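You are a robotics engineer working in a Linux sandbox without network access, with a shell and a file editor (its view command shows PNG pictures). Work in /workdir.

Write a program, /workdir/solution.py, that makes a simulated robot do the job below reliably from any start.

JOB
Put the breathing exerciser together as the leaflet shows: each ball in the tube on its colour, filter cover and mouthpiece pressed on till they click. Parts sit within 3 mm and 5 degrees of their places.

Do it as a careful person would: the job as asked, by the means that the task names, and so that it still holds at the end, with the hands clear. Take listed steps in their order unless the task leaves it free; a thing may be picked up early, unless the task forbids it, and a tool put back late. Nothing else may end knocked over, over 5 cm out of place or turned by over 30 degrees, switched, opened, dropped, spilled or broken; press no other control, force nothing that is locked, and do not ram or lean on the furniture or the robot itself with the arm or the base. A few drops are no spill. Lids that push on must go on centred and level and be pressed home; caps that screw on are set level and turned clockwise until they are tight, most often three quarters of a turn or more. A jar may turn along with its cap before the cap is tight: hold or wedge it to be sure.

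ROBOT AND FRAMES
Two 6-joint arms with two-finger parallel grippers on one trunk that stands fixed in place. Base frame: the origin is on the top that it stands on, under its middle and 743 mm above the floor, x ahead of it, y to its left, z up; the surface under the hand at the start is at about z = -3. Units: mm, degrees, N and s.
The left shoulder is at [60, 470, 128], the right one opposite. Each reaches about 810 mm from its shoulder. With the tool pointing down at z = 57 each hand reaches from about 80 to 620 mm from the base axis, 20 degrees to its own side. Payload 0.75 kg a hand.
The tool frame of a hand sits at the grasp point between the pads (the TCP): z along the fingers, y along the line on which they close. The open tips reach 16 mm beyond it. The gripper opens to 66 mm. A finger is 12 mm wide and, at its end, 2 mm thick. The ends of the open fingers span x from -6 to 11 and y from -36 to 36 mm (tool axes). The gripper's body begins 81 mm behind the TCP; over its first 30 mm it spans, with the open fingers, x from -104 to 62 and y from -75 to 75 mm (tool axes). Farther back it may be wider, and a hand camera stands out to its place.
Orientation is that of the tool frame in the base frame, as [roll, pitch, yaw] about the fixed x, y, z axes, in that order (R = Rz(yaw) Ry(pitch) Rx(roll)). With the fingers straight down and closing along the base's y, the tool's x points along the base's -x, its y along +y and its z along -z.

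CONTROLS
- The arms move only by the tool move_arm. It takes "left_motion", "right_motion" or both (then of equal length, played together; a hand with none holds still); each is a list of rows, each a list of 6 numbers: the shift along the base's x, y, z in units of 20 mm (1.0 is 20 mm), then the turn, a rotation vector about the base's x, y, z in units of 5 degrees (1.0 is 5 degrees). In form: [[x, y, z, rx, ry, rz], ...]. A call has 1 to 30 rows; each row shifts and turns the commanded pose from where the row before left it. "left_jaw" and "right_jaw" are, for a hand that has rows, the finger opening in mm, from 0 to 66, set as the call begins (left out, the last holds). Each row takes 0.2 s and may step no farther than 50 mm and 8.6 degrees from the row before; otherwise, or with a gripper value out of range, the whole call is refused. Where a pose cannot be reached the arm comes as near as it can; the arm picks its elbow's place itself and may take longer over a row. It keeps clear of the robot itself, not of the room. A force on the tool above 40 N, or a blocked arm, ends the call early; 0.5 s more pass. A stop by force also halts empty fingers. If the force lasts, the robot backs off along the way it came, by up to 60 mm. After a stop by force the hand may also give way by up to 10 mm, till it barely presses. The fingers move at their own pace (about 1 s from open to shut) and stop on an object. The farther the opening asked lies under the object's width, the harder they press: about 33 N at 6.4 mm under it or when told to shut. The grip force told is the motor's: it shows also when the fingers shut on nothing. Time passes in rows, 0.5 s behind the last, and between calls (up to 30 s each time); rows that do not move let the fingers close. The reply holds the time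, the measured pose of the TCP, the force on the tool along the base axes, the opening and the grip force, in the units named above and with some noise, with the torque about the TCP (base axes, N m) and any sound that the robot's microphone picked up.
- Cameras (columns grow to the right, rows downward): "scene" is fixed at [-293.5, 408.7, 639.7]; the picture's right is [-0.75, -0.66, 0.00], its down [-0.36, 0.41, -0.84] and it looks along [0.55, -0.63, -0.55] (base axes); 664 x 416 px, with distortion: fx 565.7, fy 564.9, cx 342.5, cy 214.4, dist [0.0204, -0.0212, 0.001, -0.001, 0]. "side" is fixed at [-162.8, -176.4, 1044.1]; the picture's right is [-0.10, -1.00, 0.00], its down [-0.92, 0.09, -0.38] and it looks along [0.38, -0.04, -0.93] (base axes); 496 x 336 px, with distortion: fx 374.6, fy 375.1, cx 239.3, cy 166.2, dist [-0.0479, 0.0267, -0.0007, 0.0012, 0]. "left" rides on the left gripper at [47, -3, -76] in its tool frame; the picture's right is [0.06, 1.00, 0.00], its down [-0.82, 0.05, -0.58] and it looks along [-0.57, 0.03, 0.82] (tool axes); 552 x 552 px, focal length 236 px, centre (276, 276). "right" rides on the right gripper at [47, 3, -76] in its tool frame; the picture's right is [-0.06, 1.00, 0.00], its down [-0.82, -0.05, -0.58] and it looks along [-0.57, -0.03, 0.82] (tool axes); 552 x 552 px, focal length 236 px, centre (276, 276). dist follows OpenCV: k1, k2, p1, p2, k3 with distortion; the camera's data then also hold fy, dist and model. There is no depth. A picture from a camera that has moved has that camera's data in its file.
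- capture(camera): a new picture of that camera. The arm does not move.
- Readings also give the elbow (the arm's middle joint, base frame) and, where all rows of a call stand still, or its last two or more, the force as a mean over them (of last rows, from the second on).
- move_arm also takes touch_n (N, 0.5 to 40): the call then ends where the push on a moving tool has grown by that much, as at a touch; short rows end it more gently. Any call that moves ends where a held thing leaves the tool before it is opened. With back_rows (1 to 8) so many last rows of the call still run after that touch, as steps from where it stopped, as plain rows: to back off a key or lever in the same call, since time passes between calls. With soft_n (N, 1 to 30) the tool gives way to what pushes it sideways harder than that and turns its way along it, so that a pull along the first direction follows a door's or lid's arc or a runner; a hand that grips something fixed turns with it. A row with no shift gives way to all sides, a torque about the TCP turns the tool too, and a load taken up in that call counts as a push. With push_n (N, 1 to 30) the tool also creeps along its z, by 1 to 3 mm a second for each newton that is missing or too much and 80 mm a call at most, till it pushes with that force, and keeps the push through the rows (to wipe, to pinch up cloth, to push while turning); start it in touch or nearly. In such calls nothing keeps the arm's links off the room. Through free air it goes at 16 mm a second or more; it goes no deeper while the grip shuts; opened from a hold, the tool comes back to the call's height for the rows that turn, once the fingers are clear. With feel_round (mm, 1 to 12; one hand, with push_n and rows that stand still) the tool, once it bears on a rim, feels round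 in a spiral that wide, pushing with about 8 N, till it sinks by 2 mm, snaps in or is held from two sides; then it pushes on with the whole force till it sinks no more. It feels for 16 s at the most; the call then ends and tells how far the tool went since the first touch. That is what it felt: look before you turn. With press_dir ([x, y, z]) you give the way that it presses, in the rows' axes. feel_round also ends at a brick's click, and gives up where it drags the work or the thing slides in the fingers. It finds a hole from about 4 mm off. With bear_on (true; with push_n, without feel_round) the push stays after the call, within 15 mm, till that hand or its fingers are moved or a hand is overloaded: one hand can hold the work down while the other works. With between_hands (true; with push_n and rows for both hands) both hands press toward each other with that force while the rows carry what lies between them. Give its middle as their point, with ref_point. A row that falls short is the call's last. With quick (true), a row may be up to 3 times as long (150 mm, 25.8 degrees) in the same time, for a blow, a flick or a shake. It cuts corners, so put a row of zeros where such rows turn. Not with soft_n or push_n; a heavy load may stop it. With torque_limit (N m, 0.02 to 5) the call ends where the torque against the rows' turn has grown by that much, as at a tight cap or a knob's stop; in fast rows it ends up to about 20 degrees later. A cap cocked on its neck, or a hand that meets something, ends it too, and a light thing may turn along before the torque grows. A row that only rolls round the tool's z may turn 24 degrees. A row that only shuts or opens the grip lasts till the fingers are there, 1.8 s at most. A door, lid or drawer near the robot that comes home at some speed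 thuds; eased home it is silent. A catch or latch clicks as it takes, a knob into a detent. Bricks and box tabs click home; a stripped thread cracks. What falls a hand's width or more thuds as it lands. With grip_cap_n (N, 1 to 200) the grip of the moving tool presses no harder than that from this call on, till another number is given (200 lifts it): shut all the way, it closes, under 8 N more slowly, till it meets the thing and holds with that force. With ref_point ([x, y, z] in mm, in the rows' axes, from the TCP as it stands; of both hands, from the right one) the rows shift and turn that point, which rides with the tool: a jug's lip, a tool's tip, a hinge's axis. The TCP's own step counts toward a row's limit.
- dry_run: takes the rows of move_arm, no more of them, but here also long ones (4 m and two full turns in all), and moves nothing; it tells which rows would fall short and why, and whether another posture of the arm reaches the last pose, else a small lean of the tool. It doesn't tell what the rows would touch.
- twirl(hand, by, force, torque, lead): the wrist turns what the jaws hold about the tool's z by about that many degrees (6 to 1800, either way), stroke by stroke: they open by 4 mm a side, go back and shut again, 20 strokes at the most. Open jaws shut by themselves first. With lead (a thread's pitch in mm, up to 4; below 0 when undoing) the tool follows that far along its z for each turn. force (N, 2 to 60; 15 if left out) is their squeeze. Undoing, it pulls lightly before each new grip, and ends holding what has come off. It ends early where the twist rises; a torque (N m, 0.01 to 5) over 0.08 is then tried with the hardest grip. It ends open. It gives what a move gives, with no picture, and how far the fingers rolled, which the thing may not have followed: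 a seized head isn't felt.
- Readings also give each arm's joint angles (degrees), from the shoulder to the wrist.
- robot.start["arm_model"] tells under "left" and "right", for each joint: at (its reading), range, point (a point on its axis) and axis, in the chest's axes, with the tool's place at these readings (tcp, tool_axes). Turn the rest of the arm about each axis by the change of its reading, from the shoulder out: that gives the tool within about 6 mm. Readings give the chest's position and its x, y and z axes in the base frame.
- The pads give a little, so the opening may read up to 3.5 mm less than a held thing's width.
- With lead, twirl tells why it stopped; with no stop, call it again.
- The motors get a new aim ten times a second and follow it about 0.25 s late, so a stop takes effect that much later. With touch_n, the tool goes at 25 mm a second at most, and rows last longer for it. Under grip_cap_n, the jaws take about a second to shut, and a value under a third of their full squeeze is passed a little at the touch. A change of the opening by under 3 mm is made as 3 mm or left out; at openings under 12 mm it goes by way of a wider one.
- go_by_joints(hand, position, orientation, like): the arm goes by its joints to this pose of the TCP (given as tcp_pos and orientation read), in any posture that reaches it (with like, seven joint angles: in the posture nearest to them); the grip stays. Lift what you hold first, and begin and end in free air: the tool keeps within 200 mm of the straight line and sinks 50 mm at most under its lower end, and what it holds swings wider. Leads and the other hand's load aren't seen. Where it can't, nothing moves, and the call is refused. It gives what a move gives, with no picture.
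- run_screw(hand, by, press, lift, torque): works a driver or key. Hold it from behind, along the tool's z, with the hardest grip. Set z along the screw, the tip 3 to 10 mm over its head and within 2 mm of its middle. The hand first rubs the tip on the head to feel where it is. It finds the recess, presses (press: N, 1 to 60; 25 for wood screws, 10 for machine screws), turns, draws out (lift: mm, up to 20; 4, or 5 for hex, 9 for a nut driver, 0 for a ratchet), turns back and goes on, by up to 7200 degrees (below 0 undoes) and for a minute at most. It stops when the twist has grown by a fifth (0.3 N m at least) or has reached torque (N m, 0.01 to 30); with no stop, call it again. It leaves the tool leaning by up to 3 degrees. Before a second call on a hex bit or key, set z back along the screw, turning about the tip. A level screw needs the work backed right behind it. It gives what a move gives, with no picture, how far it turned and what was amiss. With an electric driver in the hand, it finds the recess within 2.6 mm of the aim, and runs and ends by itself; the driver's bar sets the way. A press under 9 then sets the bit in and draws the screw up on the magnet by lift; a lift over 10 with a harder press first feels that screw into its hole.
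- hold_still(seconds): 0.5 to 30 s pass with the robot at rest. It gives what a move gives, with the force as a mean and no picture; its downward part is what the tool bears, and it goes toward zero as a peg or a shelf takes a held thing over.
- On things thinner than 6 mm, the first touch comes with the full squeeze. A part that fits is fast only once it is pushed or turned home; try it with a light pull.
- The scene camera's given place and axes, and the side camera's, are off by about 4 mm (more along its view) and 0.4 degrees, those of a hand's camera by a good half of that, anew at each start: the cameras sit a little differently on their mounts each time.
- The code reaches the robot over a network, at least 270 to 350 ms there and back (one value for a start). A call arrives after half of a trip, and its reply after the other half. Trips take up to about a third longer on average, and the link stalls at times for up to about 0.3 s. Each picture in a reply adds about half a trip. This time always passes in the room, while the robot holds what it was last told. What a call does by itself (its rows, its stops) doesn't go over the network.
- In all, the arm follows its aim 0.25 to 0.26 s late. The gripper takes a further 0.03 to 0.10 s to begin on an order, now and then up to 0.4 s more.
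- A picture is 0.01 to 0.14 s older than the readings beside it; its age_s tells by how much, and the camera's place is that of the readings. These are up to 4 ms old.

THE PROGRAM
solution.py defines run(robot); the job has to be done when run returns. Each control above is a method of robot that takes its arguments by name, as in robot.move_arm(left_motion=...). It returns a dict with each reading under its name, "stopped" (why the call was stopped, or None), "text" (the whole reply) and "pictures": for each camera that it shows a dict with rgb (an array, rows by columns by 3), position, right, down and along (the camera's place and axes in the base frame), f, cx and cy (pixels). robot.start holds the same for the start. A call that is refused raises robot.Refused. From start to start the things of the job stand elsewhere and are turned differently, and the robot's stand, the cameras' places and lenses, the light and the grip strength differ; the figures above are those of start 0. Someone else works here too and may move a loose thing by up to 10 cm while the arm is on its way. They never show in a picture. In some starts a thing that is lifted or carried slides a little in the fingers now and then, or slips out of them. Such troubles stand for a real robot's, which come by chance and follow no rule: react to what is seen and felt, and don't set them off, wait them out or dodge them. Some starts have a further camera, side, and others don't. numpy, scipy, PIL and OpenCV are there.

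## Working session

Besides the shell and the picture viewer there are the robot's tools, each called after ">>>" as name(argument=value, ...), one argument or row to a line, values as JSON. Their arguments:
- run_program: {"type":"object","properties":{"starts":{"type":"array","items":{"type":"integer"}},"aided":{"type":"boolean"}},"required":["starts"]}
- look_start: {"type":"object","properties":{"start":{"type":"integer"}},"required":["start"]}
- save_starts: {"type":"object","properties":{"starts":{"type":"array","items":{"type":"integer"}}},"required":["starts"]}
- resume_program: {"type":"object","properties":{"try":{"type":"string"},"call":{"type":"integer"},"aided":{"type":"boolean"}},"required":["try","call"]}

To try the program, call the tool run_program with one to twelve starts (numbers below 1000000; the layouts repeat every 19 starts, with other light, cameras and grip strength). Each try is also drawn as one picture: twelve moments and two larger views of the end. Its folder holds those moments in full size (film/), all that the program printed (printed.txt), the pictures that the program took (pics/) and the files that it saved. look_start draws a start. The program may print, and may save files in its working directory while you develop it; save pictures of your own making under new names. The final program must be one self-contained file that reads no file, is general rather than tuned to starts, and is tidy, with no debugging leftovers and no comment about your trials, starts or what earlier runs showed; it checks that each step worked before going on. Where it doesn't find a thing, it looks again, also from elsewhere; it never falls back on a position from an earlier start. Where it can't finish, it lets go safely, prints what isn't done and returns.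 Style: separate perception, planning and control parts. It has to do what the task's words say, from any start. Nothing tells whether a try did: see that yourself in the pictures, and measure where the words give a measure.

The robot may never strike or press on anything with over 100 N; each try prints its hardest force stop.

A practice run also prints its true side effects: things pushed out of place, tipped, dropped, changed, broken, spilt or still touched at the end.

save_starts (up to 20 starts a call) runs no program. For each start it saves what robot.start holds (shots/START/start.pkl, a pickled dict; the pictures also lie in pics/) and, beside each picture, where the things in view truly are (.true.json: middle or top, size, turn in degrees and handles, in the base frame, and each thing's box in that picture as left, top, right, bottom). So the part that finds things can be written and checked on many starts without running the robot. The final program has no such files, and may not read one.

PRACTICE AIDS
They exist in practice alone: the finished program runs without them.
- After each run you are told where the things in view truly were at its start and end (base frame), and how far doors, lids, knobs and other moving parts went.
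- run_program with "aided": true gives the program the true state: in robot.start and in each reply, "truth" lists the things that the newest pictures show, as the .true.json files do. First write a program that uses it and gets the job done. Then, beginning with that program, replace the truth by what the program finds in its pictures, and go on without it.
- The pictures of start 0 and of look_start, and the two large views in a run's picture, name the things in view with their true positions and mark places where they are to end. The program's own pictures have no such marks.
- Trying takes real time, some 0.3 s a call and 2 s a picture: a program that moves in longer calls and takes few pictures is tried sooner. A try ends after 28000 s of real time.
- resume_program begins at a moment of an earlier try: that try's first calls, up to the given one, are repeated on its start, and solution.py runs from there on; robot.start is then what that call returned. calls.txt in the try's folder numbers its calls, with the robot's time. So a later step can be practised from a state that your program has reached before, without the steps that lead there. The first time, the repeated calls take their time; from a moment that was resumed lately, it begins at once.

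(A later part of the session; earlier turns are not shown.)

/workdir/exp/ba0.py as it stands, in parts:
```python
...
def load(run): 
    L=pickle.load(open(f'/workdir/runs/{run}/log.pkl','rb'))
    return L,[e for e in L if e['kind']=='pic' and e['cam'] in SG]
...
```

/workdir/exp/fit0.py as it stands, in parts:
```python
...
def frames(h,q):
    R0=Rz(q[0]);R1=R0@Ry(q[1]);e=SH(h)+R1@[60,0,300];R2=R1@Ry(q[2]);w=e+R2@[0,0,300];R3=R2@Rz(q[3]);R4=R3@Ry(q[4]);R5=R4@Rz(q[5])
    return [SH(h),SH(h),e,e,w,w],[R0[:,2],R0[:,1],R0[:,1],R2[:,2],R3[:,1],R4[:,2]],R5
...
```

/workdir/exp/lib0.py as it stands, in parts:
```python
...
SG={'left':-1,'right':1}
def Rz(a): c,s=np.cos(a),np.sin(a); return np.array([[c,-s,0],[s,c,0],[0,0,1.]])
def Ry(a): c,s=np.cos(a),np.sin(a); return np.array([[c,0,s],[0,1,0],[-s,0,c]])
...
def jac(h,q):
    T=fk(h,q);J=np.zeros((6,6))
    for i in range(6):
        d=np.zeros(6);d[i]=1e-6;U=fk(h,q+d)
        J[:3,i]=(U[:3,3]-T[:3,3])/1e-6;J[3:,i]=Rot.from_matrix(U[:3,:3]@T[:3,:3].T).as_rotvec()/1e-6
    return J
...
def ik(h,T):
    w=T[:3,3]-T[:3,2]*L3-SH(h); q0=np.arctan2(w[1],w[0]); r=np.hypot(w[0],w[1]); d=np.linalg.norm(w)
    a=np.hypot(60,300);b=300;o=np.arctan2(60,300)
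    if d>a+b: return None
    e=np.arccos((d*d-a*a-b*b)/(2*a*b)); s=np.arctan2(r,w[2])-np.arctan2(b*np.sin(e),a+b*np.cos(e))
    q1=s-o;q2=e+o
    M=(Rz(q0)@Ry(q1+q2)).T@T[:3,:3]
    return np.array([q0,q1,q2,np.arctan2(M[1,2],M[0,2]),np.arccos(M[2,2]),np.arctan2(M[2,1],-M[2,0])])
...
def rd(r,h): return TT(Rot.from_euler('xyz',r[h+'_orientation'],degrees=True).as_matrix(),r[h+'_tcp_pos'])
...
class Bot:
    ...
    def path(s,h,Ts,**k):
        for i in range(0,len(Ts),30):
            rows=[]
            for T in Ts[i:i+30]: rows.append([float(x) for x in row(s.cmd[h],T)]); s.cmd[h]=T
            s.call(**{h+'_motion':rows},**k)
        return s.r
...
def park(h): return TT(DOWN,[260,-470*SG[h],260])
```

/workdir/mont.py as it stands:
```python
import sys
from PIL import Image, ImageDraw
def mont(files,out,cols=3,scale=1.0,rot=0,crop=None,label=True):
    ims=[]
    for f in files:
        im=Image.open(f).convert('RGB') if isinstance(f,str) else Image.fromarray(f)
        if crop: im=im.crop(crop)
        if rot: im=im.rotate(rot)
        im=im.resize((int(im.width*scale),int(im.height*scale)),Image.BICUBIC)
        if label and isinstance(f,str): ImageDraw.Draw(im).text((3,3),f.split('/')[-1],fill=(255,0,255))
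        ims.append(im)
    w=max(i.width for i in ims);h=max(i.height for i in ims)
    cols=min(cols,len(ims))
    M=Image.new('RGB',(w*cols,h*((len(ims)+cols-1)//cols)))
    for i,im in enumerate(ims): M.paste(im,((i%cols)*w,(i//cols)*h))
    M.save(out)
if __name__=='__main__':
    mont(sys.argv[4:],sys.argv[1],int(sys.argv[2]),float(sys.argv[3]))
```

View /workdir/tmp/a.png

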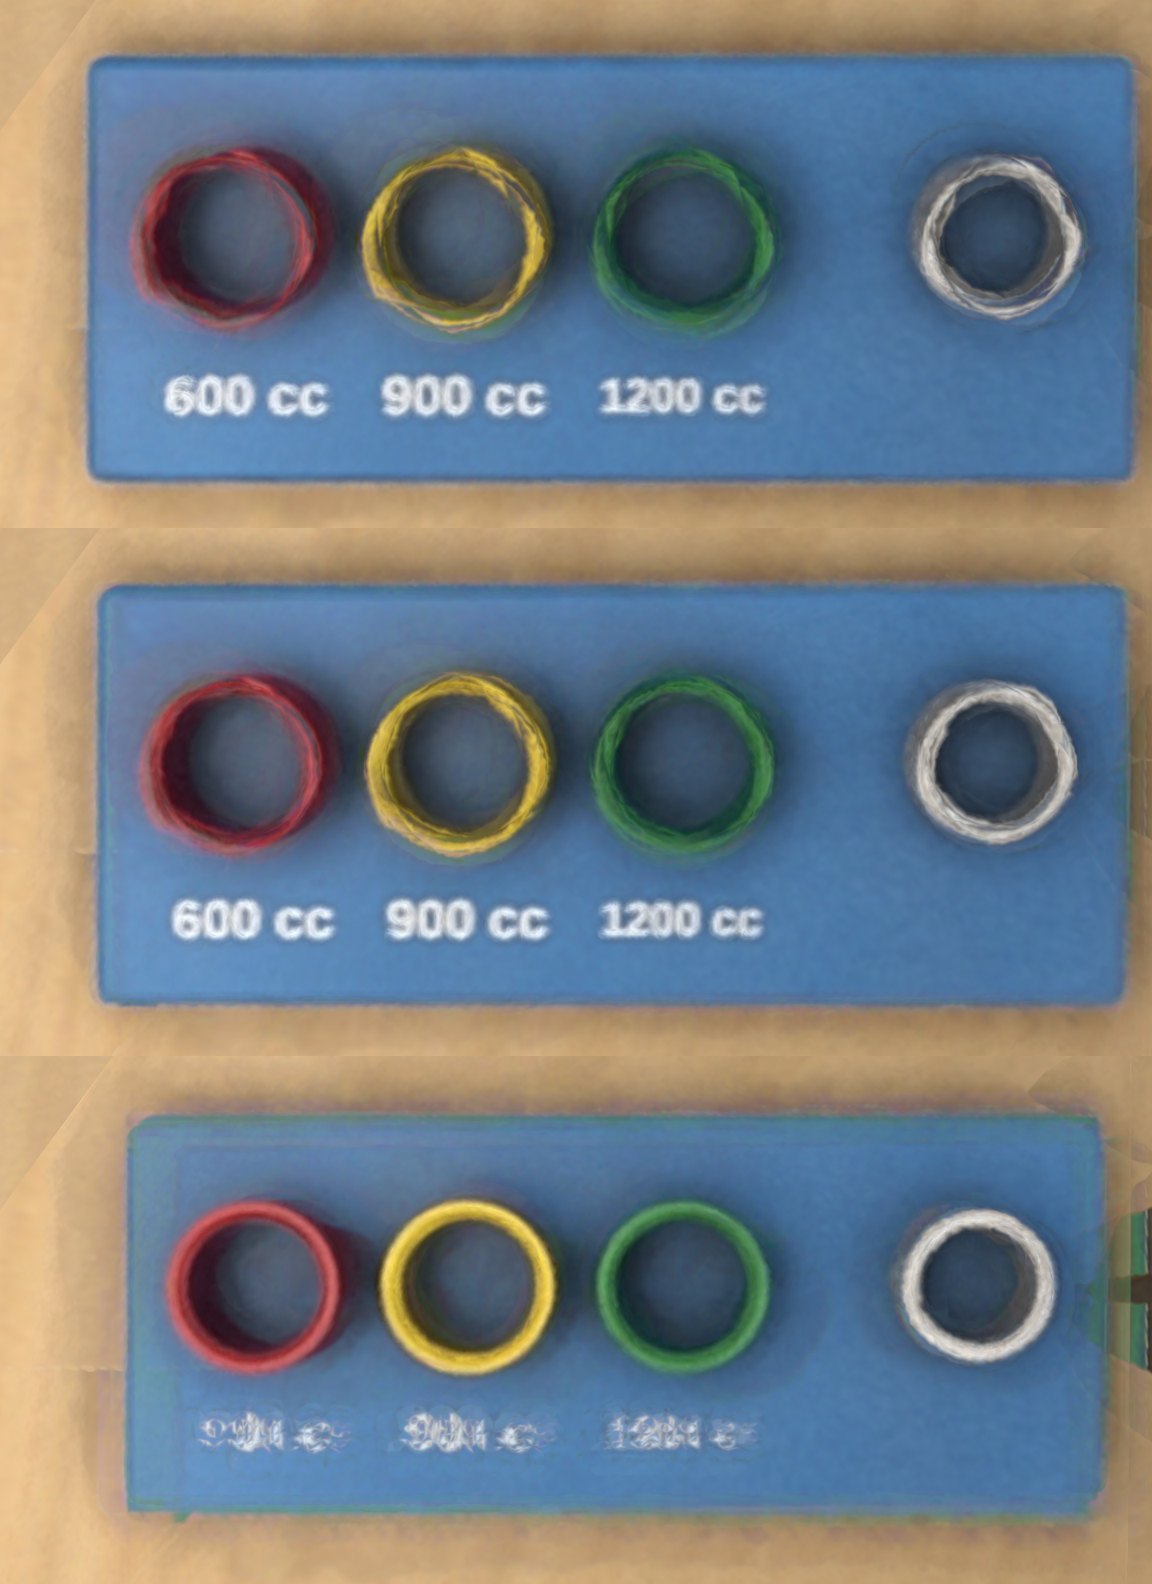

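```bash
cd /workdir && cat > exp/id1.py <<'E'
import sys; sys.path.insert(0,'/workdir/exp')
from fit0 import *
np.set_printoptions(precision=3)
def gbasis(h,q):
    o,a,R=frames(h,q);R1=Rz(q[0])@Ry(q[1]);R3=R1@Ry(q[2])@Rz(q[3])
    V=[(R1[:,2],1),(R1[:,0],1),(a[3],2),(R[:,2],4),(R[:,0],5)]
    return np.array([[np.cross(v,[0,0,-1.])@a[i]*(i<=k) for v,k in V] for i in range(6)])
for run in ['003_start1','003_start2','003_start8','003_start10','003_start11','003_start13']:
  L,P=load(run)
  for h in SG:
    D=[]
    for e in P:
        if e['cam']!=h: continue
        r=e['r'];q=ik(h,rd(r,h));qc=ik(h,e['cmd'][h]);J=jac(h,q);J[:3]/=1000
        tau=J.T@np.r_[r[h+'_wrist_force'],r[h+'_moment']]
        D.append((q,qc,tau,gbasis(h,q),np.linalg.inv(jac(h,qc))))
    # qc+Ji*c-q = -(tau+G p)/K
    def res(x):
        return np.array([np.degrees(qc+Ji@(x[11:17]*[1,1,1,.01,.01,.01])-q+(tau+G@x[6:11])/x[:6]) for q,qc,tau,G,Ji in D])
    s=least_squares(lambda x:res(x).ravel(),np.r_[43,265,227,78,37,10.4,4,1,2,.5,0,np.zeros(6)],loss='soft_l1',f_scale=0.2)
    print(run,h,s.x[:6].round(0),s.x[6:11],s.x[11:].round(1),res(s.x).std(0).round(2),np.median(np.abs([d[2] for d in D]),0).round(2))
print(L[5]['r']['text']);print({k:v for k,v in P[0]['pic'].items() if k!='rgb'})
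E
python3 exp/id1.py; cat exp/e4.py; cat exp/e3.py
```

```text
003_start1 left [ 12515.   3340. 341406.   2328.   2986.   1890.] [  73.056  151.339 -172.888    4.372   51.452] [-0.9  2.5 -5.9  2.9  3.   0.3] [0.44 1.21 2.2  0.93 1.49 1.46] [0.36 0.5  2.1  0.1  1.52 0.02]
003_start1 right [2.420e+08 2.964e+08 1.850e+02 2.500e+01 3.314e+08 4.400e+01] [-2092684.83   1334851.464        1.196       -0.317        0.283] [-0.5  0.2 -0.3 -0.6  0.7 -0.1] [0.38 0.93 0.9  0.58 1.01 0.48] [0.19 0.37 1.8  0.07 1.25 0.02]
003_start2 left [ 334.  145.  146.  231. 1643.   21.] [ 1.496  1.946 -1.948  5.936  0.183] [-0.6  1.1  7.1 -0.4  1.5 -0. ] [0.36 1.28 1.91 1.23 1.59 0.91] [0.44 0.37 1.81 0.08 1.32 0.02]
003_start2 right [1.139e+09 1.219e+03 5.952e+09 1.767e+03 7.720e+02 4.019e+03] [ 15.506  38.157 -16.143  23.693  23.954] [ 0.  -1.6  7.1 -0.1  0.1 -0.1] [0.38 0.87 1.84 0.51 0.94 0.64] [0.17 0.5  1.7  0.07 1.06 0.01]
003_start8 left [2.340e+02 3.145e+08 6.578e+09 3.512e+08 2.387e+08 1.829e+09] [-13083856.549 -56822823.942  53803515.327   2577547.361   5911466.874] [ 0.3  1.1 -7.5  2.9  2.5  0.2] [0.38 1.12 2.02 0.72 1.08 0.68] [0.3  0.7  1.9  0.12 1.46 0.02]
003_start8 right [13117. 12438.   145.    39.  8829.     9.] [-23.507 100.619   4.43    1.055   0.077] [ 3.3  5.1  9.   1.8 -0.4 -0.3] [0.32 1.14 1.85 0.65 1.5  0.4 ] [0.25 0.5  1.9  0.1  1.29 0.02]
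003_start10 left [ 2.970e+02  1.009e+08  2.490e+02 -1.620e+02 -2.430e+02  1.185e+03] [-928498.773  347761.95        0.447      -2.279      -2.591] [ 1.   0.5 -3.3  1.5  1.8  0.1] [0.32 1.03 1.13 0.78 1.1  0.69] [0.36 0.44 1.89 0.11 1.38 0.02]
003_start10 right [ 75925.   2725. 904757.   6998.   2152.  10778.] [  28.926  152.41  -105.519    7.475   43.482] [-0.4  0.3  5.7 -0.2 -0.3  0.1] [0.47 0.76 1.28 0.69 0.9  0.72] [0.17 0.38 1.73 0.12 1.06 0.02]
003_start11 left [ 270. 2314.  158.   38. 2795. 1111.] [ -7.93  -97.176   3.866  -0.015   0.577] [  4.   -5.4 -11.7   2.7   2.2   0.1] [0.48 1.22 1.82 0.8  1.56 0.79] [0.21 0.47 2.   0.12 1.41 0.02]
003_start11 right [ 33154.   5419. 457198.  10236.   4059. 192794.] [  45.07  -131.998  160.393   68.601   91.062] [-0.9 -2.1 -1.3 -1.4  1.1 -0.3] [0.25 0.98 1.61 0.45 0.94 0.4 ] [0.19 0.3  1.86 0.09 1.3  0.02]
003_start13 left [ 65864.   3554. 290755.   2965.   1840.   5132.] [-81.815 -96.037 139.156 -12.565  47.556] [ 0.2  3.3 -2.4  2.9  2.4 -0.4] [0.35 0.9  1.54 0.96 1.12 0.85] [0.33 0.55 1.71 0.08 1.28 0.03]
003_start13 right [1.075e+09 3.009e+08 6.996e+09 3.879e+08 1.559e+08 1.426e+09] [  3695376.385  64712538.571 -57211223.228    648407.88    3724542.231] [-1.8 -3.9  3.5 -0.8  0.3 -0.1] [0.34 0.72 0.84 0.59 0.67 0.47] [0.2  0.29 1.77 0.11 1.09 0.02]
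t: 10.1
left_tcp_pos: [290.5, 36.4, 199.8]
left_orientation: [-148.1, 13.0, 133.2]
left_wrist_force: [-3.2, 3.4, -1.0]
left_moment: [0.14, 0.05, -0.09]
left_finger_gap: 66.0
left_grasp_force: 0.1
left_joint angles: [49.9, 15.7, 0.0, 81.2, 33.0, 71.6, -8.1]
left_elbow: [149.2, 363.8, 400.9]
right_tcp_pos: [261.8, -470.5, 263.4]
right_orientation: [179.4, -0.6, -179.8]
right_wrist_force: [3.5, -0.3, 2.1]
right_moment: [-0.06, 0.13, -0.04]
right_finger_gap: 66.0
right_grasp_force: 0.2
right_joint angles: [-0.7, -28.9, 0.0, 110.5, 0.6, 99.0, -0.8]
right_elbow: [-33.0, -468.7, 418.9]
left joints allow a turn about the tool's z of: [160.0, -180.0]
chest position: [-0.0, 0.0, 128.0]
chest axes: [[1.0, 0.0, 0.0], [0.0, 1.0, 0.0], [0.0, 0.0, 1.0]]
{'position': array([277.1, 106.1, 253.4]), 'right': array([ 0.659,  0.537, -0.526]), 'down': array([ 0.725, -0.268,  0.635]), 'along': array([ 0.2  , -0.8  , -0.565]), 'f': 236.5, 'cx': 276.0, 'cy': 276.0, 'age_s': 0.098}
def tool(az,tilt,roll,p): return TT(Rz(np.radians(az))@Ry(np.radians(180-tilt))@Rz(np.radians(roll)),p)
np.set_printoptions(suppress=True,linewidth=200,precision=2)
def run(robot):
    b=Bot(robot);h='right'
    b.goj('left',park('left'))
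    A=tool(0,10,0,[530,-470,130]);b.goj(h,A)
    def at(x,y,z): return TT(A[:3,:3],A[:3,3]+[x,y,z])
    def test(tag,calls,n=8,**k):
        o=[]
        for i in range(n):
            for c in calls: b.path(h,[at(*p) for p in c],**k)
            o.append(np.r_[(rd(b.r,h)-A)[:3,3],np.array(row(A,rd(b.r,h))[3:])*5])
        o=np.array(o);print(tag,'mean',o.mean(0),'sd',o.std(0),'y',o[:,1],b.r['t'])
    test('zero',[[(0,0,0)]],4)
    test('tiny',[[(0,0,0.02),(0,0,0)]])
    test('0.3',[[(0,0,0.3)],[(0,0,0)]])
    test('2',[[(0,0,2)],[(0,0,0)]])
    test('20',[[(0,0,20)],[(0,0,0)]])
    test('20+still',[[(0,0,20)],[(0,0,0)]*3])
    test('20 in 10',[[(0,0,20)],[(0,0,z) for z in range(18,-1,-2)]])
    test('20 touch',[[(0,0,20)],[(0,0,0)]],touch_n=20)
    test('20 soft',[[(0,0,20)],[(0,0,0)]],soft_n=30)
    test('20 quick',[[(0,0,20)],[(0,0,0)]],quick=True)
    test('100',[[(0,0,45),(0,0,90)],[(0,0,45),(0,0,0)]])
    test('100,2',[[(0,0,45),(0,0,90)],[(0,0,45),(0,0,2)],[(0,0,0)]])
    test('100+2',[[(0,0,45),(0,0,90)],[(0,0,45),(0,0,2),(0,0,0)]])
    test('y+',[[(0,6,0)],[(0,0,0)]])
    test('y-',[[(0,-6,0)],[(0,0,0)]])
    b.save()
def tool(az,tilt,roll,p): return TT(Rz(np.radians(az))@Ry(np.radians(180-tilt))@Rz(np.radians(roll)),p)
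np.set_printoptions(suppress=True,linewidth=200,precision=2)
def run(robot):
    b=Bot(robot);h='right'
    b.goj('left',park('left'))
    A=tool(40,10,20,[330,-260,130]);B=tool(-10,30,-60,[450,-480,220])
    def show(tag):
        qc=ik(h,b.cmd[h]);T=rd(b.r,h);q=ik(h,T);J=jac(h,q);J[:3]/=1000
        print(tag,b.r['t'],np.degrees(q-q0),'err',np.degrees(q-qc),(T-A)[:3,3],b.r[h+'_wrist_force'],J.T@np.r_[b.r[h+'_wrist_force'],b.r[h+'_moment']])
    q0=ik(h,A)
    for i in range(4):
        b.goj(h,B);b.goj(h,A);show('rep')
    for d in list(np.arange(1,9)*.2)+list(1.6-np.arange(1,17)*.2)+list(-1.6+np.arange(1,9)*.2):
        b.path(h,[fk(h,q0+np.radians(d))]);show('%.1f'%d)
    for sg in (1,-1):
        for seq in ([0],[0,0,0,0],[-1.2,.9,-.6,.3,0],[-1,-1,.75,.75,-.5,-.5,.3,.3,0],[-.8,-.8,.7,.7,-.6,-.6,.5,.5,-.4,-.4,.3,.3,-.2,-.2,0]):
            b.path(h,[fk(h,q0+np.radians(d*sg)) for d in (1,2,2)])
            b.path(h,[fk(h,q0+np.radians(d*sg)) for d in [1,0]+seq]);show('dither%d'%len(seq))
    b.r=robot.hold_still(seconds=10);show('hold')
    b.path(h,[A],right_jaw=0);show('shut')
    D=A.copy();D[2,3]=40;b.gol(h,D);show('low')
    D=A.copy();D[2,3]=-10;b.gol(h,D,step=3,touch_n=5);show('touch');print(b.r['text'])
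    b.path(h,[b.cmd[h]]*2);show('still')
    for i in range(8):
        D=b.cmd[h].copy();D[2,3]-=2;b.path(h,[D]*3);show('press')
    for i in range(12):
        D=b.cmd[h].copy();D[2,3]+=2;b.path(h,[D]*3);show('back')
    b.path(h,[b.cmd[h]]*15,push_n=15);show('push');print(b.r['text'])
    b.path(h,[b.cmd[h]]*2);show('still')
    D=b.cmd[h].copy();D[2,3]+=50;b.gol(h,D);show('up')
    b.save()
```

```bash
cd /workdir && cat > exp/lay.py <<'E'
import json,glob,numpy as np,cv2,sys
sys.path.insert(0,'/workdir')
from mont import mont
def truth(s):
    out={}
    for f in glob.glob(f'/workdir/shots/{s}/**/*.true.json',recursive=True):
        d=json.load(open(f));d=d if isinstance(d,list) else d.get('things',d)
        for t in d: out[(t['name'],tuple(t['centre']))]=t
    return list(out.values())
if __name__=='__main__':
  ims=[]
  for s in range(19):
    T=truth(s);im=np.full((330,480,3),255,np.uint8);px=lambda x,y:(int(240-y*0.36),int(310-x*0.36))
    for y in(-470,0,470): cv2.circle(im,px(60 if y else 0,y),25,(0,0,0),1)
    for y in(-470,470): cv2.circle(im,px(60,y),int(590*.36),(220,220,220),1)
    for t in T:
        c=t['centre'];a=np.radians(t['yaw']);sz=t['size'];n=t['name']
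        col={'clear tube':(0,200,200),'red ball':(255,0,0),'yellow ball':(220,200,0),'green ball':(0,160,0),'mouthpiece':(160,0,200),'filter':(0,0,0),'filter cover':(255,120,0),'top bridge':(0,0,255),'exerciser base':(0,0,255)}.get(n,(120,120,120))
        w,l=(sz[2],sz[0]) if t['tilt']>45 else sz[:2]
        if w==l: cv2.circle(im,px(*c[:2]),int(w*.18),col,-1)
        else: cv2.polylines(im,[np.array([px(c[0]+np.cos(a)*u*w/2-np.sin(a)*v*l/2,c[1]+np.sin(a)*u*w/2+np.cos(a)*v*l/2) for u,v in((1,1),(1,-1),(-1,-1),(-1,1))])],True,col,1)
        if n=='exerciser base': cv2.circle(im,px(c[0]+77*np.cos(a),c[1]+77*np.sin(a)),5,(0,0,0),1)
    cv2.putText(im,str(s),(5,20),0,0.7,(0,0,0));cv2.rectangle(im,(0,0),(479,329),(0,0,0));ims.append(im)
    print(s,len(T),end='; ')
  mont(ims,'/workdir/tmp/b.png',4,1)
E
python3 exp/lay.py
```

```text
0 13; 1 13; 2 13; 3 13; 4 13; 5 13; 6 13; 7 13; 8 14; 9 13; 10 13; 11 13; 12 13; 13 13; 14 13; 15 13; 16 13; 17 13; 18 14; 
```

View /workdir/tmp/b.png

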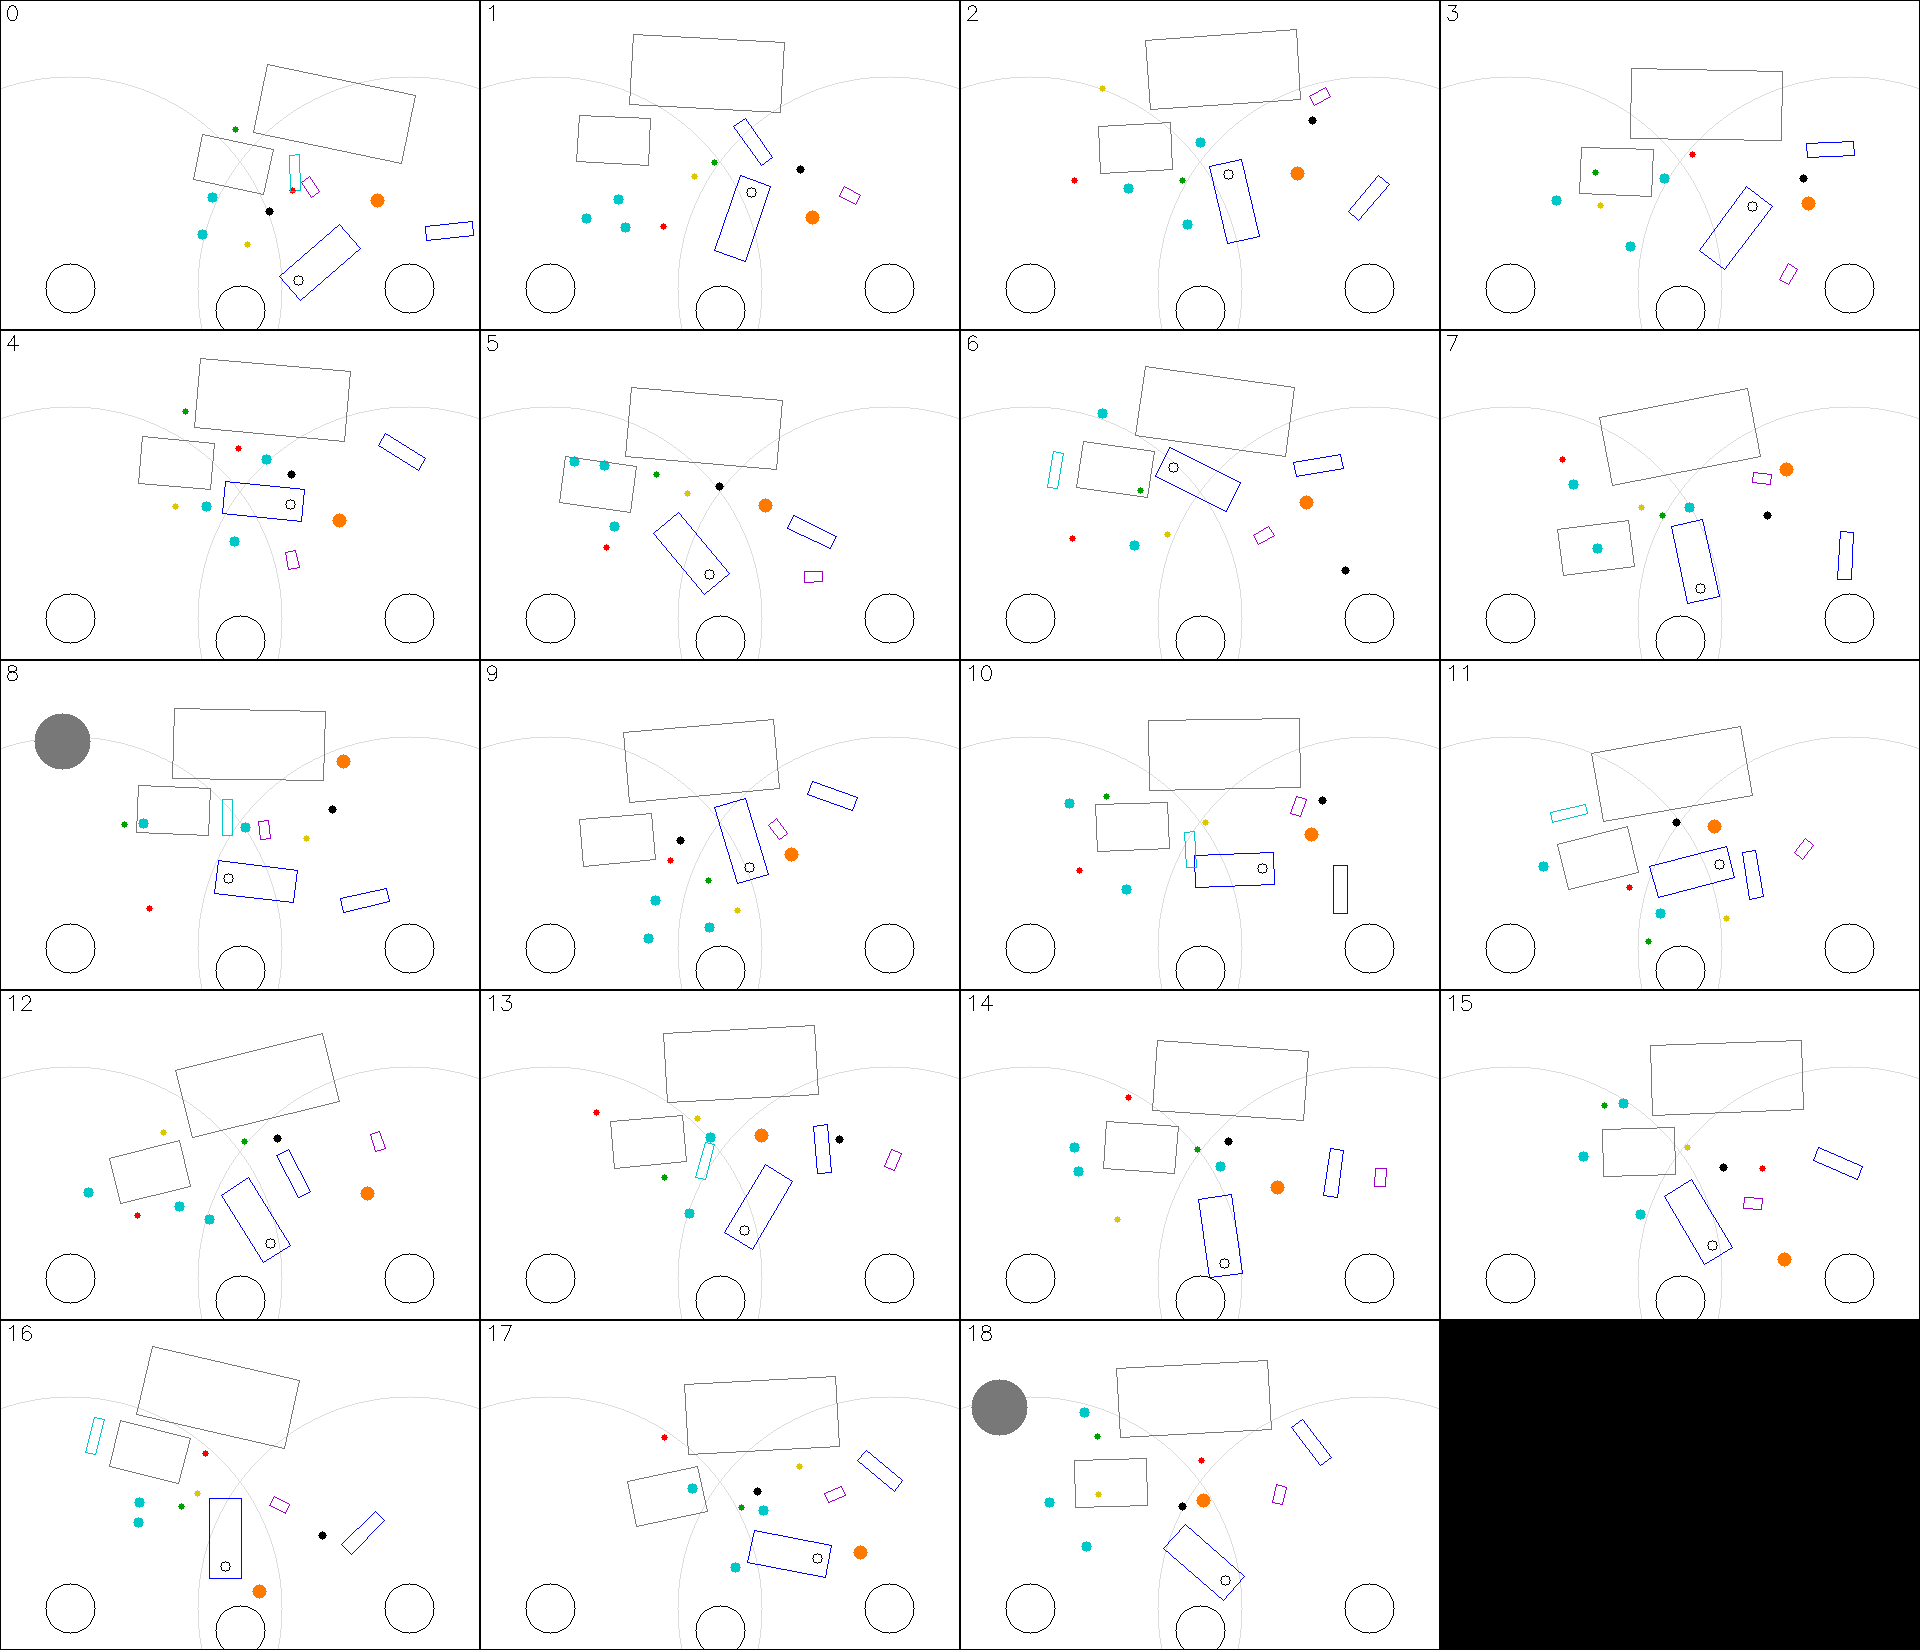

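```bash
cd /workdir && cat > exp/id1.py <<'E'
import sys; sys.path.insert(0,'/workdir/exp')
from fit0 import *
np.set_printoptions(precision=3)
def gbasis(h,q):
    o,a,R=frames(h,q);R1=Rz(q[0])@Ry(q[1]);R3=R1@Ry(q[2])@Rz(q[3])
    V=[(R1[:,2],1),(R1[:,0],1),(a[3],2),(R[:,2],4),(R[:,0],5)]
    return np.array([[np.cross(v,[0,0,-1.])@a[i]*(i<=k) for v,k in V] for i in range(6)])
if __name__=='__main__':
 D=[];k=0
 for run in ['003_start1','003_start2','003_start8','003_start10','003_start11','003_start13']:
  L,P=load(run)
  for h in SG:
    last=ik(h,park(h))
    for e in P:
        if e['cam']!=h: continue
        r=e['r'];q=ik(h,rd(r,h));qc=ik(h,e['cmd'][h]);J=jac(h,q);J[:3]/=1000
        tau=J.T@np.r_[r[h+'_wrist_force'],r[h+'_moment']]
        D.append((k,q,qc,tau,gbasis(h,q),np.linalg.inv(jac(h,qc)),qc-last));last=qc
    k+=1
 pickle.dump(D,open('/workdir/tmp/id.pkl','wb'))
 for usetau in (0,1):
  A=[];b=[];js=[]
  for k,q,qc,tau,G,Ji,dq in D:
    for j in range(6):
        if abs(dq[j])<0.05: continue
        r=np.zeros(42+72);r[j*7:j*7+5]=G[j];r[j*7+5]=np.sign(dq[j]);r[j*7+6]=tau[j]*usetau;r[42+k*6:48+k*6]=np.degrees(Ji[j])*[1,1,1,.01745,.01745,.01745]
        A.append(r);b.append(np.degrees(q-qc)[j]);js.append(j)
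  A=np.array(A);b=np.array(b);js=np.array(js);w=np.ones(len(b))
  for it in range(8):
    x=np.linalg.solve((A.T*w)@A+1e-3*np.eye(A.shape[1]),(A.T*w)@b);r=A@x-b;w=1/(1+(r/0.3)**2)
  print(x[:42].reshape(6,7));print(x[42:].reshape(-1,6).round(1));print([round(1.48*np.median(np.abs(r[js==j])),3) for j in range(6)],[round(r[js==j].std(),3) for j in range(6)])
 for d in D[:14]: print(np.degrees(d[1]-d[2]).round(2),np.degrees(d[6]).round(0),d[3].round(2))
E
python3 exp/id1.py; sed -n '48,90p' runs/005_start18/printed.txt | cut -c1-250
```

```text
[[ 0.     0.     0.     0.     0.    -0.051  0.   ]
 [-1.261 -0.174  1.03  -2.779  0.713 -0.735  0.   ]
 [ 0.     0.     0.118 -0.269 -0.87  -0.478  0.   ]
 [ 0.     0.     0.    -0.399  0.721 -0.191  0.   ]
 [ 0.     0.     0.     0.079  0.969 -0.276  0.   ]
 [ 0.     0.     0.     0.     0.463 -0.115  0.   ]]
[[ 0.1  0.5 -2.9  1.1  1.3 -0.2]
 [-0.5 -1.5  1.6 -0.3  0.4 -0.1]
 [ 0.7  0.  -7.7  1.4  1.5 -0.2]
 [ 0.8 -1.1  2.  -0.5  0.4 -0.2]
 [ 0.5  0.4 -3.2  1.   1.   0.2]
 [ 2.3  1.9  2.6 -0.   0.  -0.1]
 [ 1.7  0.  -9.2  1.5  1.2  0. ]
 [-1.5  0.6  3.6 -0.1  0.2  0. ]
 [ 0.7 -1.  -0.6  1.   1.3  0.1]
 [-0.5 -1.3 -3.8 -0.9  0.5 -0.2]
 [ 2.4  0.  -5.3  1.5  1.3 -0. ]
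 [-0.5 -1.5  4.1 -0.3  0.1 -0.1]]
[np.float64(0.361), np.float64(0.539), np.float64(0.884), np.float64(0.663), np.float64(0.993), np.float64(0.366)] [np.float64(0.398), np.float64(0.868), np.float64(1.591), np.float64(0.807), np.float64(1.133), np.float64(0.782)]
[[ 0.     0.     0.     0.     0.    -0.053 -0.054]
 [-1.016 -0.291  1.102 -2.518  0.685 -0.734 -0.112]
 [ 0.     0.     0.19  -0.51  -0.932 -0.089  0.212]
 [ 0.     0.     0.    -0.327  0.711 -0.22  -0.658]
 [ 0.     0.     0.     0.142  0.962 -0.289  0.007]
 [ 0.     0.     0.     0.     0.453 -0.11   0.363]]
[[ 0.4  0.3 -1.9  1.   1.2 -0.1]
 [-0.3 -1.4  1.9 -0.3  0.3 -0.1]
 [ 0.7  0.2 -6.9  1.3  1.4 -0.2]
 [ 1.2 -0.7  2.5 -0.4  0.4 -0.2]
 [ 0.6  0.3 -2.6  0.8  1.   0.2]
 [ 2.3  1.9  2.8  0.  -0.  -0.1]
 [ 1.6  0.1 -8.1  1.3  1.2  0. ]
 [-1.   0.8  3.9 -0.1  0.   0. ]
 [ 0.8 -1.7  0.5  0.7  1.3  0.1]
 [-0.3 -0.7 -2.4 -0.7  0.4 -0.2]
 [ 2.2 -0.3 -4.4  1.3  1.3 -0. ]
 [-0.2 -1.7  3.9 -0.3  0.1 -0.1]]
[np.float64(0.372), np.float64(0.55), np.float64(0.899), np.float64(0.613), np.float64(0.991), np.float64(0.374)] [np.float64(0.396), np.float64(0.853), np.float64(1.55), np.float64(0.801), np.float64(1.131), np.float64(0.782)]
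[ 0.48 -0.25  0.24 -0.82  1.12 -0.18] [-44.  48. -37. -33. -14.  23.] [-0.79  0.68  2.3   0.44  1.63 -0.01]
[ 0.47 -0.05 -0.87 -1.02  1.57 -0.08] [-12.   3.   1.  11. -12.   9.] [ 0.09 -0.7  -0.03 -0.05  0.37  0.01]
[ 0.82  0.68 -0.22 -1.29  0.99  1.39] [ -2. -17.  27.  -2. -24. -11.] [ 0.69  0.23 -1.9   0.02 -1.24  0.09]
[ 1.11  0.38 -0.63 -3.17  1.44  3.16] [ -9. -14.  15.  18. -12.  -3.] [-0.09  0.49 -1.15 -0.12 -0.7  -0.03]
[ 1.09 -0.66 -0.24 -3.62  1.92  3.58] [-4.  2. -1. 12. -0.  9.] [ 0.09  0.48  2.09 -0.06  1.03 -0.06]
[ 0.89 -0.94 -0.67 -3.83  1.56  4.22] [ -2.   3.   1.   5.  -4. -10.] [ 0.12 -1.   -1.05  0.04 -0.25 -0.02]
[ 0.63 -0.14 -0.52 -1.78  1.82  1.46] [  1.  16. -28.  -4.  26.  29.] [ 0.12  0.93  2.03 -0.01  0.99  0.01]
[ 0.54  0.73 -1.7  -1.36  2.14  0.82] [ -1.   8. -28.   1.  30.  -4.] [ 0.7   0.89  2.34  0.1   1.58 -0.03]
[ 0.54  0.93 -2.05 -1.23  2.05  0.57] [ -0.  13. -20.  -1.  13. -14.] [0.54 0.26 0.84 0.25 0.86 0.02]
[ 0.52  0.61 -1.46 -1.22  1.48  0.37] [ 4.  5. -8. -6.  4. -6.] [-0.25  1.25  2.34 -0.06  2.1  -0.03]
[ 0.49  1.13 -3.34 -1.48  3.11  0.34] [ -3.   3.   8.   4. -11.  17.] [ 0.44 -1.18 -0.49  0.13  0.25  0.02]
[ 0.54  1.31 -0.89 -1.14  0.82  1.07] [ -1. -19.  27.  -1. -16. -42.] [-0.3  -0.26 -2.33 -0.08 -1.78 -0.01]
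[ 0.26  0.71 -0.64 -0.78  0.79  0.86] [  2. -16.  17.  -4.  -8.  -9.] [ 0.22 -0.08 -2.28  0.12 -1.55  0.  ]
[ 0.26  0.21 -0.21 -0.53  0.32  0.8 ] [  4.  -9.  16.  -7. -16. -14.] [ 0.37  0.38 -1.57  0.15 -1.1   0.05]
shut 107.2 [-0.47 -0.85 -0.01  0.92  0.73 -0.79] err [-0.47 -0.85 -0.01  0.92  0.73 -0.79] [-2.  -1.5  4.7] [-0.2, 0.5, 0.1] [ 0.19 -0.02 -0.07  0.05 -0.02 -0.02]
low 108.8 [ -0.51   7.04   9.5    1.52 -17.23  -1.55] err [-0.51 -1.89  0.28  1.38  0.93 -1.32] [ -1.9  -1.2 -80.6] [1.2, 0.9, 2.4] [ 0.02 -0.78 -1.07 -0.02 -0.23 -0.03]
STOPPED stopped in row 15 (right hand): the force on the tool changed by as much as was asked; the commanded pose now lies on the row's line, as far along as the tool got
touch 112.6 [ -0.45  12.29  12.     1.8  -25.07  -1.79] err [-0.45 -3.9  -0.13  1.48  3.25 -1.35] [  -1.4   -0.6 -118.2] [1.7, 0.9, 1.4] [-0.17 -0.87 -1.3   0.07 -0.6   0.07]
t: 112.6
left_tcp_pos: [261.8, 473.0, 265.1]
left_orientation: [-179.5, 0.4, 179.9]
left_wrist_force: [-1.6, -0.6, -1.4]
left_moment: [0.05, -0.12, 0.0]
left_finger_gap: 65.9
left_grasp_force: 0.0
left_joint angles: [-1.3, -29.5, 0.0, 110.6, 0.5, 98.5, -1.3]
left_elbow: [-35.9, 468.1, 418.0]
right_tcp_pos: [328.6, -260.6, 11.8]
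right_orientation: [175.5, 9.9, -160.6]
right_wrist_force: [1.7, 0.9, 1.4]
right_moment: [0.16, -0.1, -0.06]
right_finger_gap: 0.0
right_grasp_force: 25.7
right_joint angles: [37.2, 6.1, 0.0, 128.9, 2.3, 34.3, 15.6]
right_elbow: [131.9, -415.2, 420.0]
right joints allow a turn about the tool's z of: [160.0, -190.0]
chest position: [0.1, 0.1, 128.1]
chest axes: [[1.0, 0.0, 0.0], [0.0, 1.0, 0.0], [0.0, 0.0, 1.0]]
stopped in row 15 (right hand): the force on the tool changed by as much as was asked; the commanded pose now lies on the row's line, as far along as the tool got
still 113.8 [ -0.45  12.29  12.     1.8  -25.07  -1.79] err [-0.45 -3.9  -0.13  1.48  3.25 -1.35] [  -1.4   -0.6 -118.2] [2.7, 2.6, -0.1] [ 0.1  -0.54 -1.64  0.1  -0.87  0.03]
press 115.2 [ -0.45  12.28  12.     1.8  -25.05  -1.79] err [-0.45 -4.24 -0.21  1.47  3.67 -1.34] [  -1.4   -0.6 -118.1] [2.1, 1.7, 2.4] [-0.   -0.99 -1.56  0.06 -0.48  0.03]
press 116.6 [ -0.45  12.28  12.     1.8  -25.05  -1.79] err [-0.45 -4.56 -0.29  1.46  4.07 -1.33] [  -1.4   -0.6 -118.1] [-0.4, -0.6, 6.0] [-0.1  -1.68 -0.94  0.05  0.19  0.04]
press 118.0 [ -0.43  12.25  12.07   1.75 -25.2   -1.74] err [-0.43 -4.91 -0.29  1.4   4.32 -1.26] [  -1.4   -0.6 -118.2] [-3.1, -2.1, 14.9] [ 0.09 -4.21 -1.77  0.08  0.6   0.02]
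press 119.5 [ -0.44  12.22  12.14   1.81 -25.32  -2.11] err [-0.44 -5.27 -0.3   1.45  4.61 -1.62] [  -1.4   -0.6 -118.2] [-7.2, -5.6, 18.9] [ 0.   -5.23 -0.85  0.03  1.22  0.01]
press 120.9 [ -0.44  12.22  12.14   1.81 -25.32  -2.11] err [-0.44 -5.6  -0.37  1.44  5.01 -1.61] [  -1.4   -0.6 -118.2] [-9.6, -6.4, 23.8] [ 0.33 -6.37 -0.85  0.1   1.76 -0.03]
press 122.3 [ -0.44  12.23  12.15   1.81 -25.34  -2.11] err [-0.44 -5.92 -0.43  1.43  5.38 -1.6 ] [  -1.4   -0.6 -118.3] [-8.9, -6.6, 24.9] [ 0.11 -6.68 -1.18  0.07  1.74 -0.  ]
press 123.7 [ -0.45  12.22  12.16   1.84 -25.34  -2.24] err [-0.45 -6.26 -0.48  1.45  5.78 -1.71] [  -1.5   -0.6 -118.3] [-13.0, -9.7, 33.5] [ 0.18 -8.86 -1.08  0.07  2.57 -0.03]
STOPPED stopped in row 2 (right hand): the force on the tool passed its limit at 54 N (the readings are from after the stop); the commanded pose is now the measured one
press 124.8 [  0.01  12.16  12.1    1.78 -25.54  -1.95] err [ 0.01 -6.66 -0.61  1.37  5.99 -1.41] [  -2.1    2.2 -117.5] [-0.4, 1.1, 0.2] [ 0.33 -0.25 -0.33  0.19 -0.21  0.06]
back 126.2 [ -0.17  12.18  12.11   1.73 -25.35  -1.98] err [-0.17 -6.31 -0.53  1.34  5.78 -1.45] [  -2.     0.8 -117.8] [0.9, 0.4, -1.3] [-0.11  0.19 -0.21  0.03 -0.28  0.04]
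back 127.6 [ -0.21  12.14  12.08   1.76 -24.88  -2.  ] err [-0.21 -6.01 -0.49  1.38  5.85 -1.49] [  -3.    -0.1 -117.8] [0.2, 0.9, -1.9] [ 0.16  0.33 -0.04  0.12 -0.3   0.04]
back 129.1 [ -0.18  11.86  12.1    1.52 -24.35  -1.86] err [-0.18 -5.96 -0.41  1.15  5.97 -1.36] [  -3.9   -1.1 -116.5] [0.0, 1.0, -3.3] [ 0.21  0.87  0.4   0.15 -0.18  0.06]
back 130.5 [ -0.16  11.67  12.1    1.55 -24.08  -1.85] err [-0.16 -5.82 -0.34  1.19  5.85 -1.37] [  -4.5   -1.3 -115.6] [1.1, 0.2, -3.6] [-0.2   0.92  0.32 -0.05 -0.25  0.02]
back 131.8 [ -0.16  11.31  12.12   1.58 -23.63  -1.86] err [-0.16 -5.86 -0.25  1.23  5.89 -1.39] [  -5.3   -1.8 -113.8] [0.7, 0.3, -3.6] [-0.06  0.96  0.43 -0.04 -0.19 -0.01]
back 133.2 [ -0.23  11.02  12.07   1.62 -23.29  -2.05] err [-0.23 -5.82 -0.22  1.28  5.83 -1.59] [  -5.3   -2.2 -112.1] [-0.7, -0.2, -4.3] [0.05 1.34 1.17 0.06 0.1  0.04]
back 134.6 [ -0.17  10.78  11.85   1.62 -22.75  -1.98] err [-0.17 -5.73 -0.36  1.29  5.98 -1.53] [  -5.5   -1.8 -110.1] [-0.6, -0.2, -4.9] [0.06 1.5  1.27 0.03 0.08 0.01]
back 136.0 [ -0.16  10.43  11.81   1.55 -22.44  -1.92] err [-0.16 -5.77 -0.32  1.23  5.88 -1.48] [  -5.5   -1.9 -108. ] [-0.3, 0.4, -4.4] [ 0.13  1.32  0.96  0.07 -0.01  0.04]
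```

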